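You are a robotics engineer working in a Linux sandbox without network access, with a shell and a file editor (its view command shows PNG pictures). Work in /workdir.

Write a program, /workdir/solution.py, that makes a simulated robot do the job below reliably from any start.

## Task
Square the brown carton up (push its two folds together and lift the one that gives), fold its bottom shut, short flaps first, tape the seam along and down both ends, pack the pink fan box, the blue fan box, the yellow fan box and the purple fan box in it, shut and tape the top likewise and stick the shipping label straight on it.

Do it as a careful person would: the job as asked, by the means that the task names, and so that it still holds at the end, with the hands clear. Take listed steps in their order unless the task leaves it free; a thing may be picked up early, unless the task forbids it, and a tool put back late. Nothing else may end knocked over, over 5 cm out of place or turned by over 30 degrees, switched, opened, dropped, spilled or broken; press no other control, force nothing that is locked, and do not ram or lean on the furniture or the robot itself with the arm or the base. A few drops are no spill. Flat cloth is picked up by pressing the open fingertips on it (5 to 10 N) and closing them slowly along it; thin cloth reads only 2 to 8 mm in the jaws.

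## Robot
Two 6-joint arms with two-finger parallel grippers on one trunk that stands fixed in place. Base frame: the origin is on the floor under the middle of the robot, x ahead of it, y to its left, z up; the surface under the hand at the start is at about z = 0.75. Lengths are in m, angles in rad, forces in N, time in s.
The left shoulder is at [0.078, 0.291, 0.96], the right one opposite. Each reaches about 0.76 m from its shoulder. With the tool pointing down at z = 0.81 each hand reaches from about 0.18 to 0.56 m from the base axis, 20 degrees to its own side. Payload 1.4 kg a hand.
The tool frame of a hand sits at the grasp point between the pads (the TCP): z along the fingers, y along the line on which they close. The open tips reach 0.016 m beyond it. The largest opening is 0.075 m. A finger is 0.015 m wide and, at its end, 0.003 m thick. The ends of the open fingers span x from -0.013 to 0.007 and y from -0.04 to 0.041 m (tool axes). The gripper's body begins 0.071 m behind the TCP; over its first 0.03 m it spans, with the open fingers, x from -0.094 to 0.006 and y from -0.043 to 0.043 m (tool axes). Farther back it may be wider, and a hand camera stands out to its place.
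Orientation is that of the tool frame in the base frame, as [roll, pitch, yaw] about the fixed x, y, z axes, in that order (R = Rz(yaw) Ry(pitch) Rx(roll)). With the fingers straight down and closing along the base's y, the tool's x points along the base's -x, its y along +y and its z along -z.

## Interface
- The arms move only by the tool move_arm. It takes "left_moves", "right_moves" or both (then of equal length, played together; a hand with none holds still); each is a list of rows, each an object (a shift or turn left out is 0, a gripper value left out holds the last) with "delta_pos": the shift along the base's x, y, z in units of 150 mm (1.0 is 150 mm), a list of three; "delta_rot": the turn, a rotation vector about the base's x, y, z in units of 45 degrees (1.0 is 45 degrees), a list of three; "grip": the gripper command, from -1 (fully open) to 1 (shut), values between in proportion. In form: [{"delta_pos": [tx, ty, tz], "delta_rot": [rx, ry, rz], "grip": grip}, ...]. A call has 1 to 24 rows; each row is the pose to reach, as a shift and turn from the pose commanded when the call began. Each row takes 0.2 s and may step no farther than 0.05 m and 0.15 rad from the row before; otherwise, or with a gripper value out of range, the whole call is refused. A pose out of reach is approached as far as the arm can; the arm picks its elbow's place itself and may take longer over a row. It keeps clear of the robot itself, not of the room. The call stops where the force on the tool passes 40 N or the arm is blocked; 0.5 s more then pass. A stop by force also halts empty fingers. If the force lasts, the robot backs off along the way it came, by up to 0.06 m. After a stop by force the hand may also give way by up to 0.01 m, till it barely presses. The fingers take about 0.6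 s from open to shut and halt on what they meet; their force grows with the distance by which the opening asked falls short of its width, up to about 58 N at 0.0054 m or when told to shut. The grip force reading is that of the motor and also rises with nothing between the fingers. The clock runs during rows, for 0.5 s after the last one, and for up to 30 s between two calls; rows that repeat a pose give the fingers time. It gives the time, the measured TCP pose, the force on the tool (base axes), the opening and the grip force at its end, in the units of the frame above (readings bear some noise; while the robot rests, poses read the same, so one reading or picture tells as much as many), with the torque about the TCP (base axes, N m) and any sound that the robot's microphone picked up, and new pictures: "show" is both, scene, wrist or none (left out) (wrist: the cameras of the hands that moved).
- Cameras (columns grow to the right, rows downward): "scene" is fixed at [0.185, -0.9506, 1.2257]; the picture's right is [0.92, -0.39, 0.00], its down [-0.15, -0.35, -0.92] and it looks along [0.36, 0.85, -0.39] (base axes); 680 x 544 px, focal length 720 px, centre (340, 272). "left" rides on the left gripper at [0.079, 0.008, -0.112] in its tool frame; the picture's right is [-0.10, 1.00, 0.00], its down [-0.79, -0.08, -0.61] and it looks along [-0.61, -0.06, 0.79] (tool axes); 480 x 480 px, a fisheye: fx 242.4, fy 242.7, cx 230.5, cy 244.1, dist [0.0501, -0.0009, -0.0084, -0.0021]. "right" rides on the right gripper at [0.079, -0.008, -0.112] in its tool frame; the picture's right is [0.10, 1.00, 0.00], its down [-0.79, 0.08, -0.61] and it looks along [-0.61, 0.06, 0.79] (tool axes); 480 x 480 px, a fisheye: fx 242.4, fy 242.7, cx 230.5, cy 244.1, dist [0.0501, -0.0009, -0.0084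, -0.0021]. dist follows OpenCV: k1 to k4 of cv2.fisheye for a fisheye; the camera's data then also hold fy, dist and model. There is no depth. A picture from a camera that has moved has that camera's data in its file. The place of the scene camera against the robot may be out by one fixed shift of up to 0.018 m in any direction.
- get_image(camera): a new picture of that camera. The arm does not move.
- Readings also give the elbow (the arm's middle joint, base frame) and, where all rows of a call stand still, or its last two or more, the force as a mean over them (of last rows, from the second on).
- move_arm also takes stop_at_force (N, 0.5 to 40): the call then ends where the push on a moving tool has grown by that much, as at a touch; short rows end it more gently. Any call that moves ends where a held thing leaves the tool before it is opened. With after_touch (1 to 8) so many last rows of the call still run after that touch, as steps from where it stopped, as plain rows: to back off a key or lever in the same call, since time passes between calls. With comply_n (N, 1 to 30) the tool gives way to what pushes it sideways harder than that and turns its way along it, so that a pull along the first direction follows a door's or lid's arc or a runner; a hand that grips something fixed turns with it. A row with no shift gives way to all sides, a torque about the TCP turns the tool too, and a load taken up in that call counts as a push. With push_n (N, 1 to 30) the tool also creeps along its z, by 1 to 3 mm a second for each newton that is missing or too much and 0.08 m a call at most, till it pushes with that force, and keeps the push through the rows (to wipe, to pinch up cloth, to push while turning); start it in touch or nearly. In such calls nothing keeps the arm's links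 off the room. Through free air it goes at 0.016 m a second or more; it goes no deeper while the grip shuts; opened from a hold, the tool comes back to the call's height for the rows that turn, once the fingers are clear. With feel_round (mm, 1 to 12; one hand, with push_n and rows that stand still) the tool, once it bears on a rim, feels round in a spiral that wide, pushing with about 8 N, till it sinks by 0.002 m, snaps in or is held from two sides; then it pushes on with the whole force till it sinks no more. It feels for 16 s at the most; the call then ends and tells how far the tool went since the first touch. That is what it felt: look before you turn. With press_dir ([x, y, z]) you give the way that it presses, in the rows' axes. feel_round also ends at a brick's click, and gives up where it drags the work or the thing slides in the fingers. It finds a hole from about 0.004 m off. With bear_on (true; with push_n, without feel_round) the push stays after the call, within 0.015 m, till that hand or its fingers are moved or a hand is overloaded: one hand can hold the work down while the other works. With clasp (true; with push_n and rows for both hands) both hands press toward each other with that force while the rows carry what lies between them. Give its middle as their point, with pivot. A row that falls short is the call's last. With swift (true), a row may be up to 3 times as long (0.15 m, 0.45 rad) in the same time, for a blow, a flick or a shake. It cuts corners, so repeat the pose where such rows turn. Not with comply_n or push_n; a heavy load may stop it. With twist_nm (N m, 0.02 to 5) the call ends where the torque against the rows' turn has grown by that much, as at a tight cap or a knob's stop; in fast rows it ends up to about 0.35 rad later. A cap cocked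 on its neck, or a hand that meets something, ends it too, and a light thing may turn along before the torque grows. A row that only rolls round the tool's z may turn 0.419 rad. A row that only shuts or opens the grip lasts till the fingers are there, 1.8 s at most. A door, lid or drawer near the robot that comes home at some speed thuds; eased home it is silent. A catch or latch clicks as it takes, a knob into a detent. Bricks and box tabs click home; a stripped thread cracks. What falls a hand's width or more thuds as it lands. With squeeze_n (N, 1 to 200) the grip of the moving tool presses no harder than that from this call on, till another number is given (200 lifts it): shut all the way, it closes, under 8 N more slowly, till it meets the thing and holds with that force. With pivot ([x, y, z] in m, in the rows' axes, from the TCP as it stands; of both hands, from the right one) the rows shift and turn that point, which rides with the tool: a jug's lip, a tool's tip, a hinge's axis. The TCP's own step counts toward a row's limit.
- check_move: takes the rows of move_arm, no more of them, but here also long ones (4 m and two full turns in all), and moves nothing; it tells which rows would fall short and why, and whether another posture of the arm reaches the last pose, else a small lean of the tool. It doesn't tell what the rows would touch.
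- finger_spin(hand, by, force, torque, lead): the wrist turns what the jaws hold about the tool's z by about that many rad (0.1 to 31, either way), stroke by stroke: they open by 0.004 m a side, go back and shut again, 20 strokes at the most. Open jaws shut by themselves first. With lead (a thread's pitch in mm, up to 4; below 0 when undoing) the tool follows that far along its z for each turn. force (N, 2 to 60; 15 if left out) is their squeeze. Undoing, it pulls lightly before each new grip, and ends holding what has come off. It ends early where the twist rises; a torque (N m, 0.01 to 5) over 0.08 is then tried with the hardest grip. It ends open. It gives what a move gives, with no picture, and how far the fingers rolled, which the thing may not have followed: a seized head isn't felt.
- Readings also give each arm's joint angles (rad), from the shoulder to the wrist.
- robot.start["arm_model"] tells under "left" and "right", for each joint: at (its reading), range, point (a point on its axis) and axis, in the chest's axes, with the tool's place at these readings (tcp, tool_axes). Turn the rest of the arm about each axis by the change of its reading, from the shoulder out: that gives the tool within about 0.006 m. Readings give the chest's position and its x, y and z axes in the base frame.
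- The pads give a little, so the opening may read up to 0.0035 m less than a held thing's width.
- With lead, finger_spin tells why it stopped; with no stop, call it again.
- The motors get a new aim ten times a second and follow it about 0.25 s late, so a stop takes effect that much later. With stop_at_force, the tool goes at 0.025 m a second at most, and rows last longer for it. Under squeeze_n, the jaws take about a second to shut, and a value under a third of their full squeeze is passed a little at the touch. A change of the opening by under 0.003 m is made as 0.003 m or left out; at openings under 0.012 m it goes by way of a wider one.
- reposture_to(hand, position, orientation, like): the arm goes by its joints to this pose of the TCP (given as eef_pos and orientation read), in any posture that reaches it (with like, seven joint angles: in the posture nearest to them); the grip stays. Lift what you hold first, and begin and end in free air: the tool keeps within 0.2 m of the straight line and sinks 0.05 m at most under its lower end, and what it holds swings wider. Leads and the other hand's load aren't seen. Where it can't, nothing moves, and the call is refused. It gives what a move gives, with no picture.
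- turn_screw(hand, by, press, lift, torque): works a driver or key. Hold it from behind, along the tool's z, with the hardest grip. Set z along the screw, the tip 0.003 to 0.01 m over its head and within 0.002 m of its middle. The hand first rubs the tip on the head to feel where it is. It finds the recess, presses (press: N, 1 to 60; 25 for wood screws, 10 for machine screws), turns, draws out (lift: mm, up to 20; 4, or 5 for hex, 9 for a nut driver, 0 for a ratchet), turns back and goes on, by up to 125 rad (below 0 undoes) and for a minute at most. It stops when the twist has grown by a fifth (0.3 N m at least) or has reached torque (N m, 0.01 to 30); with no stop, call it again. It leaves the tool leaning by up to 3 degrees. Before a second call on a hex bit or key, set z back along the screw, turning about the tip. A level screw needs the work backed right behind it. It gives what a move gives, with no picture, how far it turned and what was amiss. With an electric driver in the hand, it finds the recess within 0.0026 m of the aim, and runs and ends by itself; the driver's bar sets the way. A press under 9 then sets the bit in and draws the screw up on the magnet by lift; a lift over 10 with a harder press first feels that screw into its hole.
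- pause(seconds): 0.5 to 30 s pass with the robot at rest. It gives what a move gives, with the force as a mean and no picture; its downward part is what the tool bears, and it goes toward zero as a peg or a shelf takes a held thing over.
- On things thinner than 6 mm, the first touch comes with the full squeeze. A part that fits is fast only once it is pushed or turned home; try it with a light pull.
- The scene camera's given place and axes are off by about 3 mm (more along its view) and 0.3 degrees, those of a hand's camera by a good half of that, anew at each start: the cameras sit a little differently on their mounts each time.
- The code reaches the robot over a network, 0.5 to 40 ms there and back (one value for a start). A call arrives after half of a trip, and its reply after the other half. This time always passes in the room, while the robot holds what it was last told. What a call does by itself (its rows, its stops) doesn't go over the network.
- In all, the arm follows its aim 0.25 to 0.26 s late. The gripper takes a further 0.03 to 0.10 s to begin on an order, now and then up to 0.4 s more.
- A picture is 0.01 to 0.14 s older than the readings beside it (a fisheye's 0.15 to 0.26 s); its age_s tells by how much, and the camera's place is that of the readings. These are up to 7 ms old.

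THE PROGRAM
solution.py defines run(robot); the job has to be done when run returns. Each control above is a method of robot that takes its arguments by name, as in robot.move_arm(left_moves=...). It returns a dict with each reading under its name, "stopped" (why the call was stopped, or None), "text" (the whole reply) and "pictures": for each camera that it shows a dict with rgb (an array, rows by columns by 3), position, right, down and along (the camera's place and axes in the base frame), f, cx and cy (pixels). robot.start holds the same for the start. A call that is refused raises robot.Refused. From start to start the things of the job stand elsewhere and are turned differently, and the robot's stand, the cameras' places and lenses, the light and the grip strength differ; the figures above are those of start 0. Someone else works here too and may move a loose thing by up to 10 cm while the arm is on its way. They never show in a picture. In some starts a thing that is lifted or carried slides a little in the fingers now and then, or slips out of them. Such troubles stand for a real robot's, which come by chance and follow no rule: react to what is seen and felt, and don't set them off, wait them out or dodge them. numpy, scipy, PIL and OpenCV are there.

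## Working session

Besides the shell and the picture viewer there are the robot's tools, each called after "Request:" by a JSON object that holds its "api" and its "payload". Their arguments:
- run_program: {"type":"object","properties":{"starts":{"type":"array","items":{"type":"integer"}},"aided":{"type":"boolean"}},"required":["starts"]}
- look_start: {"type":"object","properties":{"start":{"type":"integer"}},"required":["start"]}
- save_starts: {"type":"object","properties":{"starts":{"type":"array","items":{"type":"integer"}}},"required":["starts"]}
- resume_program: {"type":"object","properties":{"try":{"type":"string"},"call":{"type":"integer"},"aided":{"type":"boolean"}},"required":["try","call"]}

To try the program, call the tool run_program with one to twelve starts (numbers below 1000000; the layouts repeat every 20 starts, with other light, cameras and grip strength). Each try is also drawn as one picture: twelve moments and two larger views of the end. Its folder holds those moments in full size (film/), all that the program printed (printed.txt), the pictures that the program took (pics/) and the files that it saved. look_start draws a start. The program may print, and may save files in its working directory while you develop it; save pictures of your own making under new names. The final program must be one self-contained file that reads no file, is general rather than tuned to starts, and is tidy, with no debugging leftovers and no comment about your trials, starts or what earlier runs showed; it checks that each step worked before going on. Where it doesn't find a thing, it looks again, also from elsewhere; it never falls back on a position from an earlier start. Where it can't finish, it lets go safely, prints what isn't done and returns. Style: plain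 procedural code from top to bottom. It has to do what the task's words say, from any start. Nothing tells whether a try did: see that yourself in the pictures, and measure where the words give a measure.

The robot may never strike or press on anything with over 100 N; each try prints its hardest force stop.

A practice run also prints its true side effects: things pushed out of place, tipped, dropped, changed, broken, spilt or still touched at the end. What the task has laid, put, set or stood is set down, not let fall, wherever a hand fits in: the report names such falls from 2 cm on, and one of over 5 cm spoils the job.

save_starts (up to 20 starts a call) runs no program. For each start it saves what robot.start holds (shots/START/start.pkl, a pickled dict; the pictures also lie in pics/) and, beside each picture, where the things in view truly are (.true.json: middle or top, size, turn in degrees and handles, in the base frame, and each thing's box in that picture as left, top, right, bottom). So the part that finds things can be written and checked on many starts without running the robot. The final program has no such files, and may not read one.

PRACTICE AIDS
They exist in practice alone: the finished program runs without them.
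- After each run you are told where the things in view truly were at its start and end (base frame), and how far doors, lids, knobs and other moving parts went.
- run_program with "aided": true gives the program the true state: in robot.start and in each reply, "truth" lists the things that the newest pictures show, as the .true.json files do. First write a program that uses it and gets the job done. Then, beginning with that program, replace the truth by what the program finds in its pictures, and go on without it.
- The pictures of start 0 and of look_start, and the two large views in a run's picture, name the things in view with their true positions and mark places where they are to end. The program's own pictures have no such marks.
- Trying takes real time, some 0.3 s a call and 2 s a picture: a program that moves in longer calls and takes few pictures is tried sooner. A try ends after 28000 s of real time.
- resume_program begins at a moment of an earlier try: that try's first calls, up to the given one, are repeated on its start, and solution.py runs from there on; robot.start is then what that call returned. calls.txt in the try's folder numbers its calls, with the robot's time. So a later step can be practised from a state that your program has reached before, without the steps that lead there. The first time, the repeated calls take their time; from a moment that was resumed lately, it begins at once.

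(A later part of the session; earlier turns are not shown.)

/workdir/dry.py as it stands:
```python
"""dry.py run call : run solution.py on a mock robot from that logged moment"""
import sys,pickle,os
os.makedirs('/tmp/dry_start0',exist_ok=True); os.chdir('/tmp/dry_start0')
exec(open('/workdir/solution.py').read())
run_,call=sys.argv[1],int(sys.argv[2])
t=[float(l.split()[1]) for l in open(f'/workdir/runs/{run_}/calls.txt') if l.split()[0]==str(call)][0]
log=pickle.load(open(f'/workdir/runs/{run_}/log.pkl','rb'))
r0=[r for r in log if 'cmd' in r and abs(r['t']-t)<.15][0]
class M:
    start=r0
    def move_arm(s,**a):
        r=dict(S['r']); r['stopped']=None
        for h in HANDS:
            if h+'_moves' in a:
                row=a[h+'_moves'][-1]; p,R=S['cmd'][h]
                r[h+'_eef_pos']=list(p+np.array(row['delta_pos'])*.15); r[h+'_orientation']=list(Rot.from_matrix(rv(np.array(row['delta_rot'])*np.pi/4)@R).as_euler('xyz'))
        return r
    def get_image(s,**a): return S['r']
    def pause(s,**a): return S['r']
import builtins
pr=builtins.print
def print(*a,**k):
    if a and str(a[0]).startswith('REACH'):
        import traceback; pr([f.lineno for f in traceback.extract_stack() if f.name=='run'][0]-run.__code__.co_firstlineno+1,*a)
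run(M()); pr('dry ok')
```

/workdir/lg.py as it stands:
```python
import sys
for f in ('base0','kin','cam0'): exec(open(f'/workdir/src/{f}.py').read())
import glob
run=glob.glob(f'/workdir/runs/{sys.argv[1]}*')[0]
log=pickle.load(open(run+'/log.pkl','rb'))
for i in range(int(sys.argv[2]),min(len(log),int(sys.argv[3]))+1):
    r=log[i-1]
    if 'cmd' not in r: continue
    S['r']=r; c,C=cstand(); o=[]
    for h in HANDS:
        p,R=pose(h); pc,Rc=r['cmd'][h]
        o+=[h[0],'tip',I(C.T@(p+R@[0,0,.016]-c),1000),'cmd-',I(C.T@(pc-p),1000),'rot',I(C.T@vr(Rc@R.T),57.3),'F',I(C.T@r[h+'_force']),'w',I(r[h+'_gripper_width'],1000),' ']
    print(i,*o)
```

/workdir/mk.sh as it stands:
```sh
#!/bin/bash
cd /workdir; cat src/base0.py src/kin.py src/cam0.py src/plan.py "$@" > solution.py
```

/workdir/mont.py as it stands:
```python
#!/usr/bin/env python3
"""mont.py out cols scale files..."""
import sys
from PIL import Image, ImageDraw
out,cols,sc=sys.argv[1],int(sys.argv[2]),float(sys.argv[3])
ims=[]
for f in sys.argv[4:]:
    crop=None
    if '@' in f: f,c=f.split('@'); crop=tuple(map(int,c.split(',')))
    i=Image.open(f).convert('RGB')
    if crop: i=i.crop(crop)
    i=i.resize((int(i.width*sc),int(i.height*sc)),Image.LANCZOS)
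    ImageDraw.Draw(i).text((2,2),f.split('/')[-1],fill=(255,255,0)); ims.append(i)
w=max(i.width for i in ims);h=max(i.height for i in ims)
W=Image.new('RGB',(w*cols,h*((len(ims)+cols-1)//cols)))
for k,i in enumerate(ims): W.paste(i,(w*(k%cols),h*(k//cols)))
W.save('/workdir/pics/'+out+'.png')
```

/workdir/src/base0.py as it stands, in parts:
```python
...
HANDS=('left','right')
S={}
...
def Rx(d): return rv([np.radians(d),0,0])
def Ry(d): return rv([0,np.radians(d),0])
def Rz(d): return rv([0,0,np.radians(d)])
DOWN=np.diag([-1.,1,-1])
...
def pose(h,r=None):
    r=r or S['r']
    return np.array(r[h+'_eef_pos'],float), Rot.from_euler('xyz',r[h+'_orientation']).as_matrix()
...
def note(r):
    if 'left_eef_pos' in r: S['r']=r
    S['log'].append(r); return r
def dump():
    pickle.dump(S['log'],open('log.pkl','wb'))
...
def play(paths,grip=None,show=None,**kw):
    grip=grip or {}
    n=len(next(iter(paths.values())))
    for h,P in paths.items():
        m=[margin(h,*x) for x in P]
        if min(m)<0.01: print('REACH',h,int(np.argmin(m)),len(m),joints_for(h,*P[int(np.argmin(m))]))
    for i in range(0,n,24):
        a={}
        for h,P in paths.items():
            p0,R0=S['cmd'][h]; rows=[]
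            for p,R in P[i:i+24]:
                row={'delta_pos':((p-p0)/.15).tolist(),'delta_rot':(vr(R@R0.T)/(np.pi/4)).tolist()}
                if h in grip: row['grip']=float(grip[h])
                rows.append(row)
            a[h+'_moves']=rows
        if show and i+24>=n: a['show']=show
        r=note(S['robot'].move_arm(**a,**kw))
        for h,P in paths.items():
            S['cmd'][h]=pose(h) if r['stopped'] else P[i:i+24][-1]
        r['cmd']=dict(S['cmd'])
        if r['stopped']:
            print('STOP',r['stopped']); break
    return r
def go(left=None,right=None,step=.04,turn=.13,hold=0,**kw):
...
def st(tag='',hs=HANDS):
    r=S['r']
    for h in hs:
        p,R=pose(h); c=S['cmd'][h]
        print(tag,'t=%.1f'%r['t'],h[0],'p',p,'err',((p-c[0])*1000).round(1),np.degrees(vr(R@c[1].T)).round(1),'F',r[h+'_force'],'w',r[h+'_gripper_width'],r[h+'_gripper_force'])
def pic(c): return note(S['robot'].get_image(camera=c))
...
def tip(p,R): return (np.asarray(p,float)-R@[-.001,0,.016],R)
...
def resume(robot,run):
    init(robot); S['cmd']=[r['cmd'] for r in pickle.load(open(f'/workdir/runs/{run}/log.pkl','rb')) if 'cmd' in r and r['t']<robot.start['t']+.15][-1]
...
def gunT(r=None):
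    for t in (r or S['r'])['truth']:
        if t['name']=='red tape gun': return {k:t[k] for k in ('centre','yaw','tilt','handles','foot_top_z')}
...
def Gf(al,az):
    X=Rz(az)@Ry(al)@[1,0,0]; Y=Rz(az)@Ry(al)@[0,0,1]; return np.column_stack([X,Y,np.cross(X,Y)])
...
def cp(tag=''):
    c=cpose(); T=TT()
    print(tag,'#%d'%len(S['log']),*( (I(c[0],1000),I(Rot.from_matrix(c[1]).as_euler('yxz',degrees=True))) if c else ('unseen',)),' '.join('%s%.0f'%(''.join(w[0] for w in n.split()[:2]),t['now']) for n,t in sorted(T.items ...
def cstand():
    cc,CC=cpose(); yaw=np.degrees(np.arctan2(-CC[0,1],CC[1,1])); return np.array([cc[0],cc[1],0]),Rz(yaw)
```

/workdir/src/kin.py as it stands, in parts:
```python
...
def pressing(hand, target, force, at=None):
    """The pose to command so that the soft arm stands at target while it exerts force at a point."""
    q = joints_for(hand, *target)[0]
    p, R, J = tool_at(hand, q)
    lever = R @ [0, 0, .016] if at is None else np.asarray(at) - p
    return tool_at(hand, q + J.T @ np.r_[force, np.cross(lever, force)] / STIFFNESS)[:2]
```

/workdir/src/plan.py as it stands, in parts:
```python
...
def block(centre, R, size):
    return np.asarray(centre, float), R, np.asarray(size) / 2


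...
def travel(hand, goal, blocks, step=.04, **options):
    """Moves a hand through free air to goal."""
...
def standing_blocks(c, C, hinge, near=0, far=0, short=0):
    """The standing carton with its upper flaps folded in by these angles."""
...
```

Request:
{"api": "resume_program", "payload": {"try": "022_start7", "call": 122, "aided": true}}

```text
start 7: the program ran to its end; ended at 287 s after 20 calls; force stops 0; side effects: ec carton back bottom is still touched; ec carton front bottom is still touched; picture: runs/023_start7/film.png
truly, at the start (base frame, m): brown carton middle [0.376, -0.057, 0.752], turned -81.0 degrees; pink fan box middle [0.393, 0.149, 0.77], turned 171.0 degrees; brown carton inside top [0.332, -0.064, 0.838], turned -81.0 degrees; blue fan box middle [0.352, 0.269, 0.77], turned 172.0 degrees; yellow fan box middle [0.578, 0.168, 0.77], turned -1.0 degrees; purple fan box middle [0.614, -0.007, 0.77], turned -91.0 degrees; shipping label middle [0.702, -0.299, 0.825], turned -86.0 degrees; brown carton front bottom flap middle [0.283, -0.071, 0.752], turned to 0.0 degrees (shut 90.0, open 0.0); brown carton left bottom flap middle [0.281, -0.036, 0.759], turned to 0.0 degrees (shut 90.0, open 0.0); brown carton left wall middle [0.37, -0.022, 0.759], turned to 2.0 degrees (shut 90.0, open 0.0); brown carton back bottom flap middle [0.309, -0.239, 0.762], turned to 0.0 degrees (shut 90.0, open 0.0); brown carton back wall middle [0.402, -0.225, 0.762], turned to 178.0 degrees (shut 90.0, open 0.0); brown carton left top flap middle [0.459, -0.009, 0.759], turned to 0.0 degrees (shut 90.0, open 0.0); brown carton front top flap middle [0.468, -0.043, 0.752], turned to 0.0 degrees (shut 90.0, open 0.0); brown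 carton right bottom flap middle [0.318, -0.273, 0.755], turned to -0.0 degrees (shut 90.0, open 0.0); brown carton right wall middle [0.407, -0.26, 0.755], turned to 2.0 degrees (shut 90.0, open 0.0)
truly, at the end (base frame, m): brown carton middle [0.333, -0.151, 0.886], turned -62.0 degrees; brown carton inside top [0.41, -0.111, 0.931], turned -62.0 degrees; blue fan box middle [0.352, 0.269, 0.77], turned 172.0 degrees; purple fan box middle [0.614, -0.007, 0.77], turned -91.0 degrees; shipping label middle [0.702, -0.299, 0.825], turned -86.0 degrees; brown carton left bottom flap middle [0.373, -0.045, 0.934], turned to 89.4 degrees (shut 90.0, open 0.0); brown carton back bottom flap middle [0.471, -0.086, 0.975], turned to 28.7 degrees (shut 90.0, open 0.0); brown carton left wall middle [0.355, -0.006, 0.886], turned to 87.7 degrees (shut 90.0, open 0.0); brown carton front bottom flap middle [0.37, -0.132, 0.947], turned to 77.1 degrees (shut 90.0, open 0.0); brown carton back wall middle [0.49, -0.076, 0.886], turned to 92.3 degrees (shut 90.0, open 0.0); brown carton right bottom flap middle [0.449, -0.183, 0.934], turned to 88.5 degrees (shut 90.0, open 0.0); brown carton left top flap middle [0.355, -0.006, 0.797], turned to 0.2 degrees (shut 90.0, open 0.0); brown carton right wall middle [0.468, -0.222, 0.886], turned to 87.7 degrees (shut 90.0, open 0.0); brown carton front top flap middle [0.334, -0.151, 0.793], turned to 0.7 degrees (shut 90.0, open 0.0); red tape gun middle [0.558, -0.481, 0.779], turned -12.0 degrees; brown carton right top flap middle [0.468, -0.222, 0.797], turned to -0.1 degrees (shut 90.0, open 0.0)
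truly, parts that move: brown carton front bottom flap turns from 90 (shut) to 0 (open) degrees: 0 at the start, -2.7 to 90.3 on the way, 77.1 at the end; brown carton left bottom flap turns from 90 (shut) to 0 (open) degrees: 0 at the start, 0 to 92.8 on the way, 89.4 at the end; brown carton left wall turns from 90 (shut) to 0 (open) degrees: 2 at the start, 2 to 88.6 on the way, 87.7 at the end; brown carton back bottom flap turns from 90 (shut) to 0 (open) degrees: 0 at the start, -1.5 to 55.2 on the way, 28.7 at the end; brown carton back wall turns from 90 (shut) to 0 (open) degrees: 178 at the start, 91.4 to 178 on the way, 92.3 at the end; brown carton left top flap turns from 90 (shut) to 0 (open) degrees: 0 at the start, 0 to 0.2 on the way, 0.2 at the end; brown carton front top flap turns from 90 (shut) to 0 (open) degrees: 0 at the start, -5.5 to 4.6 on the way, 0.7 at the end; brown carton right bottom flap turns from 90 (shut) to 0 (open) degrees: -0 at the start, -0 to 104.5 on the way, 88.5 at the end
 #5 408,-116,886 90,0,25 fb90 ft4 lb90 lw88 rb90 F -0,-1,1 0,1,9 
15 #6 407,-116,887 90,0,25 bb16 fb90 ft4 lb90 lw88 rb90 F 3,-0,1 1,0,10 
30 #7 407,-117,886 90,0,25 bb30 fb90 ft4 lb90 lw88 rb90 F 0,-0,1 0,1,10 
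45 #8 406,-116,886 90,0,26 bb45 fb90 ft4 lb90 lw88 rb90 F 2,-2,2 0,-0,10 
55 #9 406,-115,886 90,0,26 bb55 fb90 ft4 lb90 lw89 rb90 F 1,0,-0 0,1,11 
0.02 #10 406,-116,886 90,0,26 bb45 fb90 ft4 lb90 lw89 rb90 F 2,2,2 -1,0,11 
0.04 #11 405,-116,886 90,0,26 bb41 fb90 ft4 lb90 lw89 rb90 F 2,1,3 -1,-1,11 
0.06 #12 405,-116,886 90,0,26 bb38 fb90 ft4 lb90 lw89 rb90 F 3,1,4 -1,1,10 
0.075 #13 404,-116,886 90,0,26 bb38 fb90 ft4 lb90 lw89 rb90 F 3,1,3 -2,-1,12 
70 #14 404,-116,886 90,0,26 bb41 fb90 ft5 lb90 lw89 rb90 F 1,2,5 0,0,10 
80 #15 404,-116,886 90,0,26 bb42 fb90 ft5 lb90 lw88 rb90 F 1,4,6 0,-0,10 
90 #16 404,-116,886 90,0,26 bb42 fb90 ft5 lb90 lw88 rb90 F 1,2,5 -0,-0,10 
STOP stopped in row 5 (left hand): the arm was blocked (hand on something outside); the commanded pose is now the measured one
90 #17 412,-114,886 90,0,27 bb28 fb80 lb90 lw88 rb90 F 0,0,1 -2,-0,2 
 #18 412,-114,886 90,0,28 bb29 fb77 lb89 lw88 rb89 F 0,1,2 -0,0,-2 
 t=285.4 l p [ 0.4063 -0.0325  0.9729] err [-0.8  0.2 -1.1] [ 0.1  0.4 -0.1] F [0.4, 1.0, 2.2] w 0.0749 0.9
 t=285.4 r p [ 0.4278 -0.2307  1.0729] err [36.4 13.1 31.2] [  3.9 -10.    0. ] F [-0.5, 0.0, -2.2] w 0.0013 0.0
{'centre': [0.558, -0.481, 0.779], 'yaw': -12.0, 'tilt': 0, 'handles': [[0.463, -0.478, 0.779]], 'foot_top_z': [0.75, 0.808]}
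 #20 412,-114,886 90,0,28 bb29 fb77 lb89 lw88 rb88 F 1,0,2 0,0,-1
```

```bash
cd /workdir; python3 lg.py 023 5 18 | cut -c1-75; python3 - <<'EOF'
import glob,subprocess
f=sorted(glob.glob('/workdir/runs/023_start7/film/*'))
g=sorted(glob.glob('/workdir/runs/023_start7/pics/*left.png'))
subprocess.run(['/workdir/mont.py','g','4','0.8']+[x+'@100,0,520,400' for x in f[7:9]]+[g[0],g[-1]])
EOF
```

```text
5 l tip 88,79,987 cmd- -1,2,2 rot -0,0,-0 F -0,-1,1 w 3   r tip -38,-57,939
6 l tip 76,78,985 cmd- -2,2,2 rot -0,-1,-1 F 3,-2,1 w 3   r tip -38,-58,939
7 l tip 65,78,979 cmd- -3,3,3 rot 0,-1,-1 F 0,-0,1 w 3   r tip -37,-57,939 
8 l tip 54,77,970 cmd- -2,1,4 rot 0,-1,-1 F 1,-3,2 w 3   r tip -38,-59,939 
9 l tip 48,77,961 cmd- -1,1,5 rot 0,-1,-1 F 1,-0,-0 w 3   r tip -38,-59,939
10 l tip 47,77,963 cmd- -17,8,-22 rot 4,4,-3 F 2,1,2 w 20   r tip -38,-59,9
11 l tip 39,77,962 cmd- -21,10,-23 rot 4,5,-3 F 2,0,3 w 40   r tip -37,-59,
12 l tip 31,77,965 cmd- -24,10,-22 rot 4,5,-3 F 3,-0,4 w 61   r tip -37,-59
13 l tip 25,77,970 cmd- -25,10,-19 rot 4,6,-3 F 3,-0,3 w 75   r tip -37,-59
14 l tip 24,74,966 cmd- -29,16,-32 rot 6,6,-3 F 2,1,5 w 75   r tip -37,-59,
15 l tip 25,72,962 cmd- -30,19,-38 rot 7,7,-3 F 2,3,6 w 75   r tip -37,-59,
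16 l tip 28,68,958 cmd- -30,23,-42 rot 8,7,-3 F 2,2,5 w 75   r tip -37,-59,
17 l tip 35,60,967 cmd- 0,0,0 rot 0,0,0 F 0,-0,1 w 75   r tip -36,-57,949 c
18 l tip 35,61,965 cmd- 1,-1,1 rot -0,-0,0 F 1,1,2 w 75   r tip -28,-111,10
```

View /workdir/pics/g.png

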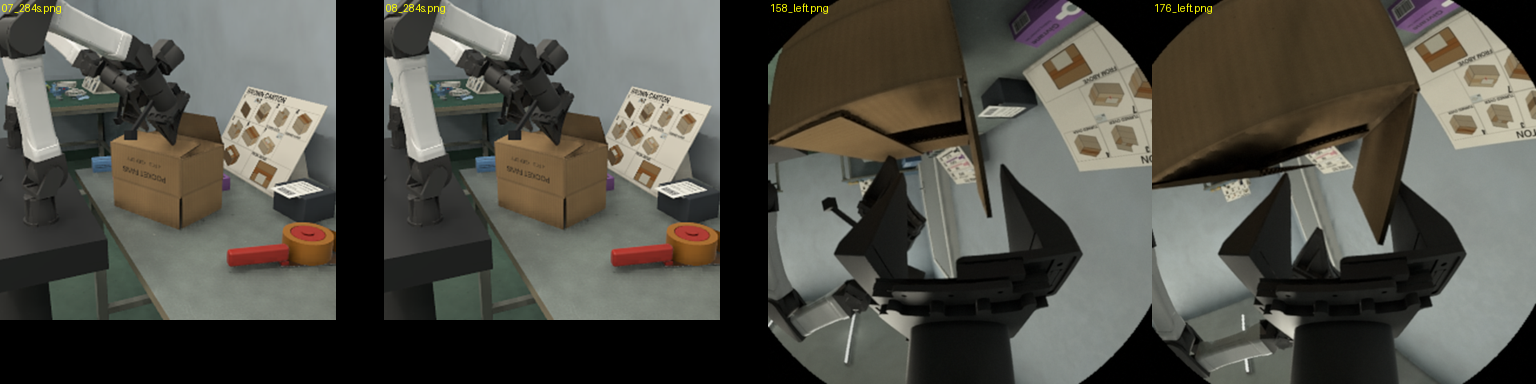

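```bash
cd /workdir; python3 - <<'EOF'
s=open('/workdir/src/base0.py').read()
s=s.replace("""        r['cmd']=dict(S['cmd'])
""","""        if r['stopped']: S['cmd']={h:pose(h) for h in HANDS}
        r['cmd']=dict(S['cmd'])
""")
open('/workdir/src/base0.py','w').write(s)
EOF
cat > exp/e13.py <<'EOF'
def run(robot):
    resume(robot,'022_start7'); S['cmd']['left']=pose('left')
    pic('scene'); pic('left'); pic('right')
    def RL(C,lean=45): return C@Rz(-90)@Ry(-lean)@DOWN
    c,C=cstand(); hg=c+C@[.087,0,.937]
    def GL(a,roll,w,r=.064,lean=50):
        R=C@Ry(-roll)@C.T@RL(C,lean); A=np.radians(a)
        return tip(hg+C@[-r*np.sin(A),.085,r*np.cos(A)]-R[:,1]*w/2,R)
    def push(a,roll,w,f,lean=50):
        A=np.radians(a); T=GL(a,roll,w,.058,lean); return pressing('left',T,C@[-f*np.cos(A),0,-f*np.sin(A)],T[0]+T[1]@[0,w/2,.016])
    go(left=GL(0,0,0),step=.02,grip={'left':0}); go(left=(None,None),grip={'left':1}); cp()
    go(left=[GL(a,a,0) for a in (15,30,45,55,65)]); cp()
    note(robot.pause(seconds=10))
    for w,roll in ((.02,40),(.04,25),(.06,12),(.075,0)):
        go(left=push(55,roll,w,3),grip={'left':1-2*w/.075}); cp(w)
    for k in range(8):
        p,R=pose('left'); t=C.T@(p+R@[0,.0375,.016]-hg); a=np.degrees(np.arctan2(-t[0],t[2])); print('a',a,np.hypot(t[0],t[2]))
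        if a>83: break
        go(left=push(min(90,a+12),0,.075,5,40),step=.015); cp()
    go(left=push(90,0,.075,12,35),step=.015); cp(a)
    p,R=pose('right'); go(right=[(p,R),(p+C@[-.03,-.05,.08],R)],show='both'); cp(); pic('left'); st()
    travel('right',(np.array([.45,-.48,.90]),Ry(-15)@DOWN),standing_blocks(c,C,.937,90,90,90),grip={'right':-1},show='wrist'); print(gunT()); cp()
    dump()
EOF
./mk.sh exp/e13.py; python3 dry.py 022_start7 122
```

```text
dry ok
```

Request:
{"api": "resume_program", "payload": {"try": "022_start7", "call": 122, "aided": true}}

```text
start 7: the program ran to its end; ended at 300 s after 23 calls; force stops 0; side effects: ec carton back bottom is still touched; ec carton front bottom is still touched; picture: runs/024_start7/film.png
truly, at the start (base frame, m): brown carton middle [0.376, -0.057, 0.752], turned -81.0 degrees; pink fan box middle [0.393, 0.149, 0.77], turned 171.0 degrees; brown carton inside top [0.332, -0.064, 0.838], turned -81.0 degrees; blue fan box middle [0.352, 0.269, 0.77], turned 172.0 degrees; yellow fan box middle [0.578, 0.168, 0.77], turned -1.0 degrees; purple fan box middle [0.614, -0.007, 0.77], turned -91.0 degrees; shipping label middle [0.702, -0.299, 0.825], turned -86.0 degrees; brown carton front bottom flap middle [0.283, -0.071, 0.752], turned to 0.0 degrees (shut 90.0, open 0.0); brown carton left bottom flap middle [0.281, -0.036, 0.759], turned to 0.0 degrees (shut 90.0, open 0.0); brown carton left wall middle [0.37, -0.022, 0.759], turned to 2.0 degrees (shut 90.0, open 0.0); brown carton back bottom flap middle [0.309, -0.239, 0.762], turned to 0.0 degrees (shut 90.0, open 0.0); brown carton back wall middle [0.402, -0.225, 0.762], turned to 178.0 degrees (shut 90.0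, open 0.0); brown carton left top flap middle [0.459, -0.009, 0.759], turned to 0.0 degrees (shut 90.0, open 0.0); brown carton front top flap middle [0.468, -0.043, 0.752], turned to 0.0 degrees (shut 90.0, open 0.0); brown carton right bottom flap middle [0.318, -0.273, 0.755], turned to -0.0 degrees (shut 90.0, open 0.0); brown carton right wall middle [0.407, -0.26, 0.755], turned to 2.0 degrees (shut 90.0, open 0.0)
truly, at the end (base frame, m): brown carton middle [0.325, -0.152, 0.886], turned -64.0 degrees; brown carton inside top [0.402, -0.114, 0.931], turned -64.0 degrees; blue fan box middle [0.352, 0.269, 0.77], turned 172.0 degrees; purple fan box middle [0.614, -0.007, 0.77], turned -91.0 degrees; shipping label middle [0.702, -0.299, 0.825], turned -86.0 degrees; brown carton left bottom flap middle [0.368, -0.046, 0.933], turned to 90.0 degrees (shut 90.0, open 0.0); brown carton left wall middle [0.35, -0.007, 0.886], turned to 88.3 degrees (shut 90.0, open 0.0); brown carton back bottom flap middle [0.444, -0.099, 0.941], turned to 84.7 degrees (shut 90.0, open 0.0); brown carton front bottom flap middle [0.363, -0.133, 0.937], turned to 90.3 degrees (shut 90.0, open 0.0); brown carton back wall middle [0.483, -0.08, 0.886], turned to 91.7 degrees (shut 90.0, open 0.0); brown carton right bottom flap middle [0.439, -0.186, 0.933], turned to 90.0 degrees (shut 90.0, open 0.0); brown carton left top flap middle [0.35, -0.007, 0.796], turned to 0.2 degrees (shut 90.0, open 0.0); red tape gun middle [0.558, -0.481, 0.779], turned -12.0 degrees; brown carton front top flap middle [0.328, -0.151, 0.793], turned to 5.1 degrees (shut 90.0, open 0.0); brown carton back top flap middle [0.484, -0.08, 0.793], turned to -1.1 degrees (shut 90.0, open 0.0); brown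 carton right wall middle [0.457, -0.226, 0.886], turned to 88.3 degrees (shut 90.0, open 0.0)
truly, parts that move: brown carton front bottom flap turns from 90 (shut) to 0 (open) degrees: 0 at the start, 0 to 90.3 on the way, 90.3 at the end; brown carton left bottom flap turns from 90 (shut) to 0 (open) degrees: 0 at the start, 0 to 90 on the way, 90 at the end; brown carton left wall turns from 90 (shut) to 0 (open) degrees: 2 at the start, 2 to 88.3 on the way, 88.3 at the end; brown carton back bottom flap turns from 90 (shut) to 0 (open) degrees: 0 at the start, -1.4 to 84.7 on the way, 84.7 at the end; brown carton back wall turns from 90 (shut) to 0 (open) degrees: 178 at the start, 91.7 to 178 on the way, 91.7 at the end; brown carton left top flap turns from 90 (shut) to 0 (open) degrees: 0 at the start, 0 to 0.2 on the way, 0.2 at the end; brown carton front top flap turns from 90 (shut) to 0 (open) degrees: 0 at the start, 0 to 5.1 on the way, 5.1 at the end; brown carton right bottom flap turns from 90 (shut) to 0 (open) degrees: -0 at the start, -0 to 90 on the way, 90 at the end
 #5 408,-116,886 90,0,25 fb90 ft4 lb90 lw88 rb90 F 1,-1,1 0,1,9 
 #6 406,-116,886 90,0,26 bb65 fb90 ft4 lb90 lw88 rb90 F 1,-0,0 1,0,10 
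0.02 #8 406,-116,886 90,0,26 bb55 fb90 ft4 lb90 lw88 rb90 F -0,1,2 -1,0,10 
0.04 #9 406,-116,886 90,0,26 bb54 fb90 ft4 lb90 lw88 rb90 F 2,-0,4 -1,1,11 
0.06 #10 406,-116,886 90,0,26 bb52 fb90 ft4 lb90 lw88 rb90 F 2,1,2 -1,-2,10 
0.075 #11 406,-116,886 90,0,26 bb52 fb90 ft4 lb90 lw88 rb90 F 3,1,2 -1,0,11 
a 52.84087982310203 0.051297907904944304
 #12 405,-116,886 90,0,26 bb64 fb90 ft4 lb90 lw88 rb90 F 0,4,4 -1,2,11 
a 64.37944711108453 0.05228182900495689
 #13 404,-116,886 90,0,26 bb70 fb90 ft4 lb90 lw88 rb90 F 3,1,6 -1,-0,11 
a 70.48785199953151 0.050499708359020894
 #14 404,-116,886 90,0,26 bb73 fb90 ft4 lb90 lw88 rb90 F 2,0,7 -1,-1,11 
a 73.39508191126362 0.04790074770905835
 #15 404,-116,886 90,0,26 bb74 fb90 ft4 lb90 lw88 rb90 F 0,1,6 0,-0,11 
a 74.71130827586704 0.047143139737322176
 #16 404,-116,886 90,0,26 bb74 fb90 ft4 lb90 lw88 rb90 F 2,1,6 -1,-1,11 
a 74.8873035935128 0.046546394900425565
 #17 404,-116,886 90,0,26 bb75 fb90 ft4 lb90 lw88 rb90 F 2,2,6 -0,0,10 
a 75.33378255913217 0.046351023884315105
 #18 404,-116,886 90,0,26 bb75 fb90 ft4 lb90 lw88 rb90 F 2,1,7 0,-1,11 
a 75.36204748475667 0.04643856325293088
 #19 404,-116,886 90,0,26 bb75 fb90 ft4 lb90 lw88 rb90 F 2,0,6 -0,0,10 
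75.36204748475667 #20 404,-116,886 90,0,26 bb84 fb90 ft4 lb90 lw88 rb90 F 2,1,13 -0,0,11 
 #21 404,-116,886 90,0,26 bb84 fb90 ft5 lb90 lw88 rb90 F 2,2,13 -0,2,-1 
 t=298.0 l p [ 0.3704 -0.0336  0.9521] err [ 49.1 -34.2  56. ] [-10.5 -13.2  -0.2] F [1.6, 2.5, 12.6] w 0.0744 0.0
 t=298.0 r p [ 0.38   -0.2458  1.0282] err [-2.4  1.2 -3.9] [-0.2  0.2 -0. ] F [-0.1, 1.7, -0.6] w 0.0013 0.0
{'centre': [0.558, -0.481, 0.779], 'yaw': -12.0, 'tilt': 0, 'handles': [[0.463, -0.478, 0.779]], 'foot_top_z': [0.75, 0.808]}
 #23 403,-116,886 90,0,26 bb85 fb90 ft5 lb90 lw88 rb90 F 1,2,12 -0,1,0
```

```bash
cd /workdir
tail -2 runs/024_start7/calls.txt
cat > src/gun0.py <<'EOF'
GUN=np.array([(0,0,z,.0125) for z in (-.017,0,.017)]+[(-.105+.026*np.cos(a),.059+.026*np.sin(a),0,.031) for a in np.arange(6)*1.047]+[(x,.034,0,.018) for x in np.linspace(-.285,-.18,5)]+[(-.035,.01,0,.028)])
def gun_load(pg,Rg): return np.c_[(GUN[:,:3]-pg)@Rg,GUN[:,3]]
def gun_blocks(o,G): return [block(o+G@[-.105,.059,0],G,[.1,.1,.058]),block(o+G@[-.03,.01,0],G,[.085,.045,.058]),block(o+G@[-.235,.034,0],G,[.13,.022,.034])]
def tape(r=None):
    return [(t['name'],{k:v for k,v in t.items() if k not in('name','box')}) for t in (r or S['r'])['truth'] if not any(w in t['name'] for w in ('carton','fan box','gun','label'))]
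EOF
cat > exp/e14.py <<'EOF'
def run(robot):
    resume(robot,'024_start7')
    pic('scene'); pic('left'); pic('right')
    c,C=cstand(); B=standing_blocks(c,C,.937,90,90,90)+[block([.72,-.3,.79],np.eye(3),[.16,.13,.08])]
    p,R=pose('left'); go(left=pressing('left',(p,C@Ry(-6)@C.T@R),[0,0,-12])); cp()
    G=Rz(-12); o=np.array([.463,-.478,.779])-G@[-.235,.034,0]
    pg=np.array([-.19,.034,-.003]); Rg=Ry(-15)@DOWN
    go(right=[(o+G@pg+[0,0,.05],G@Rg),(o+G@pg,G@Rg)],step=.02); go(right=(None,None),grip={'right':1})
    G=Rz(55); o=np.array([.42,-.50,.779])-G@[-.19,.034,0]
    def carry(o,G,f=[0,0,0]): return pressing('right',pressing('right',(o+G@pg,G@Rg),[0,0,4.3],o+G@[-.12,.05,0]),f,o)
    go(right=[(S['cmd']['right'][0]+[0,0,.03],None),carry(o+[0,0,.015],G),(o+G@pg,G@Rg)],step=.02)
    go(right=(None,None),grip={'right':-1}); go(right=(o+G@pg+[0,0,.1],None),show='wrist'); g=gunT(); print(g)
    G=Rz(g['yaw']); o=np.array(g['handles'][0])-G@[-.235,.034,0]
    pg=np.array([-.185,.034,-.005]); Rg=Ry(-20)@Rz(180)@DOWN
    travel('right',(o+G@pg+[0,0,.06],G@Rg),B+gun_blocks(o,G),show='wrist')
    go(right=(o+G@pg,G@Rg),step=.015); go(right=(None,None),grip={'right':1},show='both'); st('',['right'])
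    S['load']['right']=gun_load(pg,Rg)
    go(right=carry(o+[0,0,.05],G),step=.015,show='wrist')
    yaw=np.degrees(np.arctan2(C[1,0],C[0,0]))
    travel('right',carry(c+C@[0,-.16,.89],Gf(85,yaw-90)),B,step=.025,show='both'); st('',['right']); print(gunT()); pic('left')
    p,R=pose('right'); print(C.T@(p-R@Rg.T@pg-c))
    dump()
EOF
./mk.sh src/gun0.py exp/e14.py; sed -i 's/^run(M())/if len(sys.argv)>3: exec(sys.argv[3])\nrun(M())/' dry.py;  python3 dry.py 024_start7 145 "gunT=lambda:{'yaw':55,'handles':[[.394,-.537,.779]]}"
```

```text
144 298.1 s get_image
145 300.2 s move_arm
dry ok
```

```bash
cd /workdir && ls && ls runs | tail -30
```

```text
dry.py
exp
lg.py
mk.sh
mont.py
pics
runs
shots
solution.py
src
start0
t1.py
t2.py
t3.py
t4.py
t5.py
t_kin.py
002_start0
003_start4
004_start4
005_start4
006_start4
007_start7
008_start7
009_start7
010_start0
011_start0
012_start7
013_start7
014_start7
015_start7
016_start7
017_start7
018_start7
019_start7
020_start7
021_start7
022_start7
023_start7
024_start7
```

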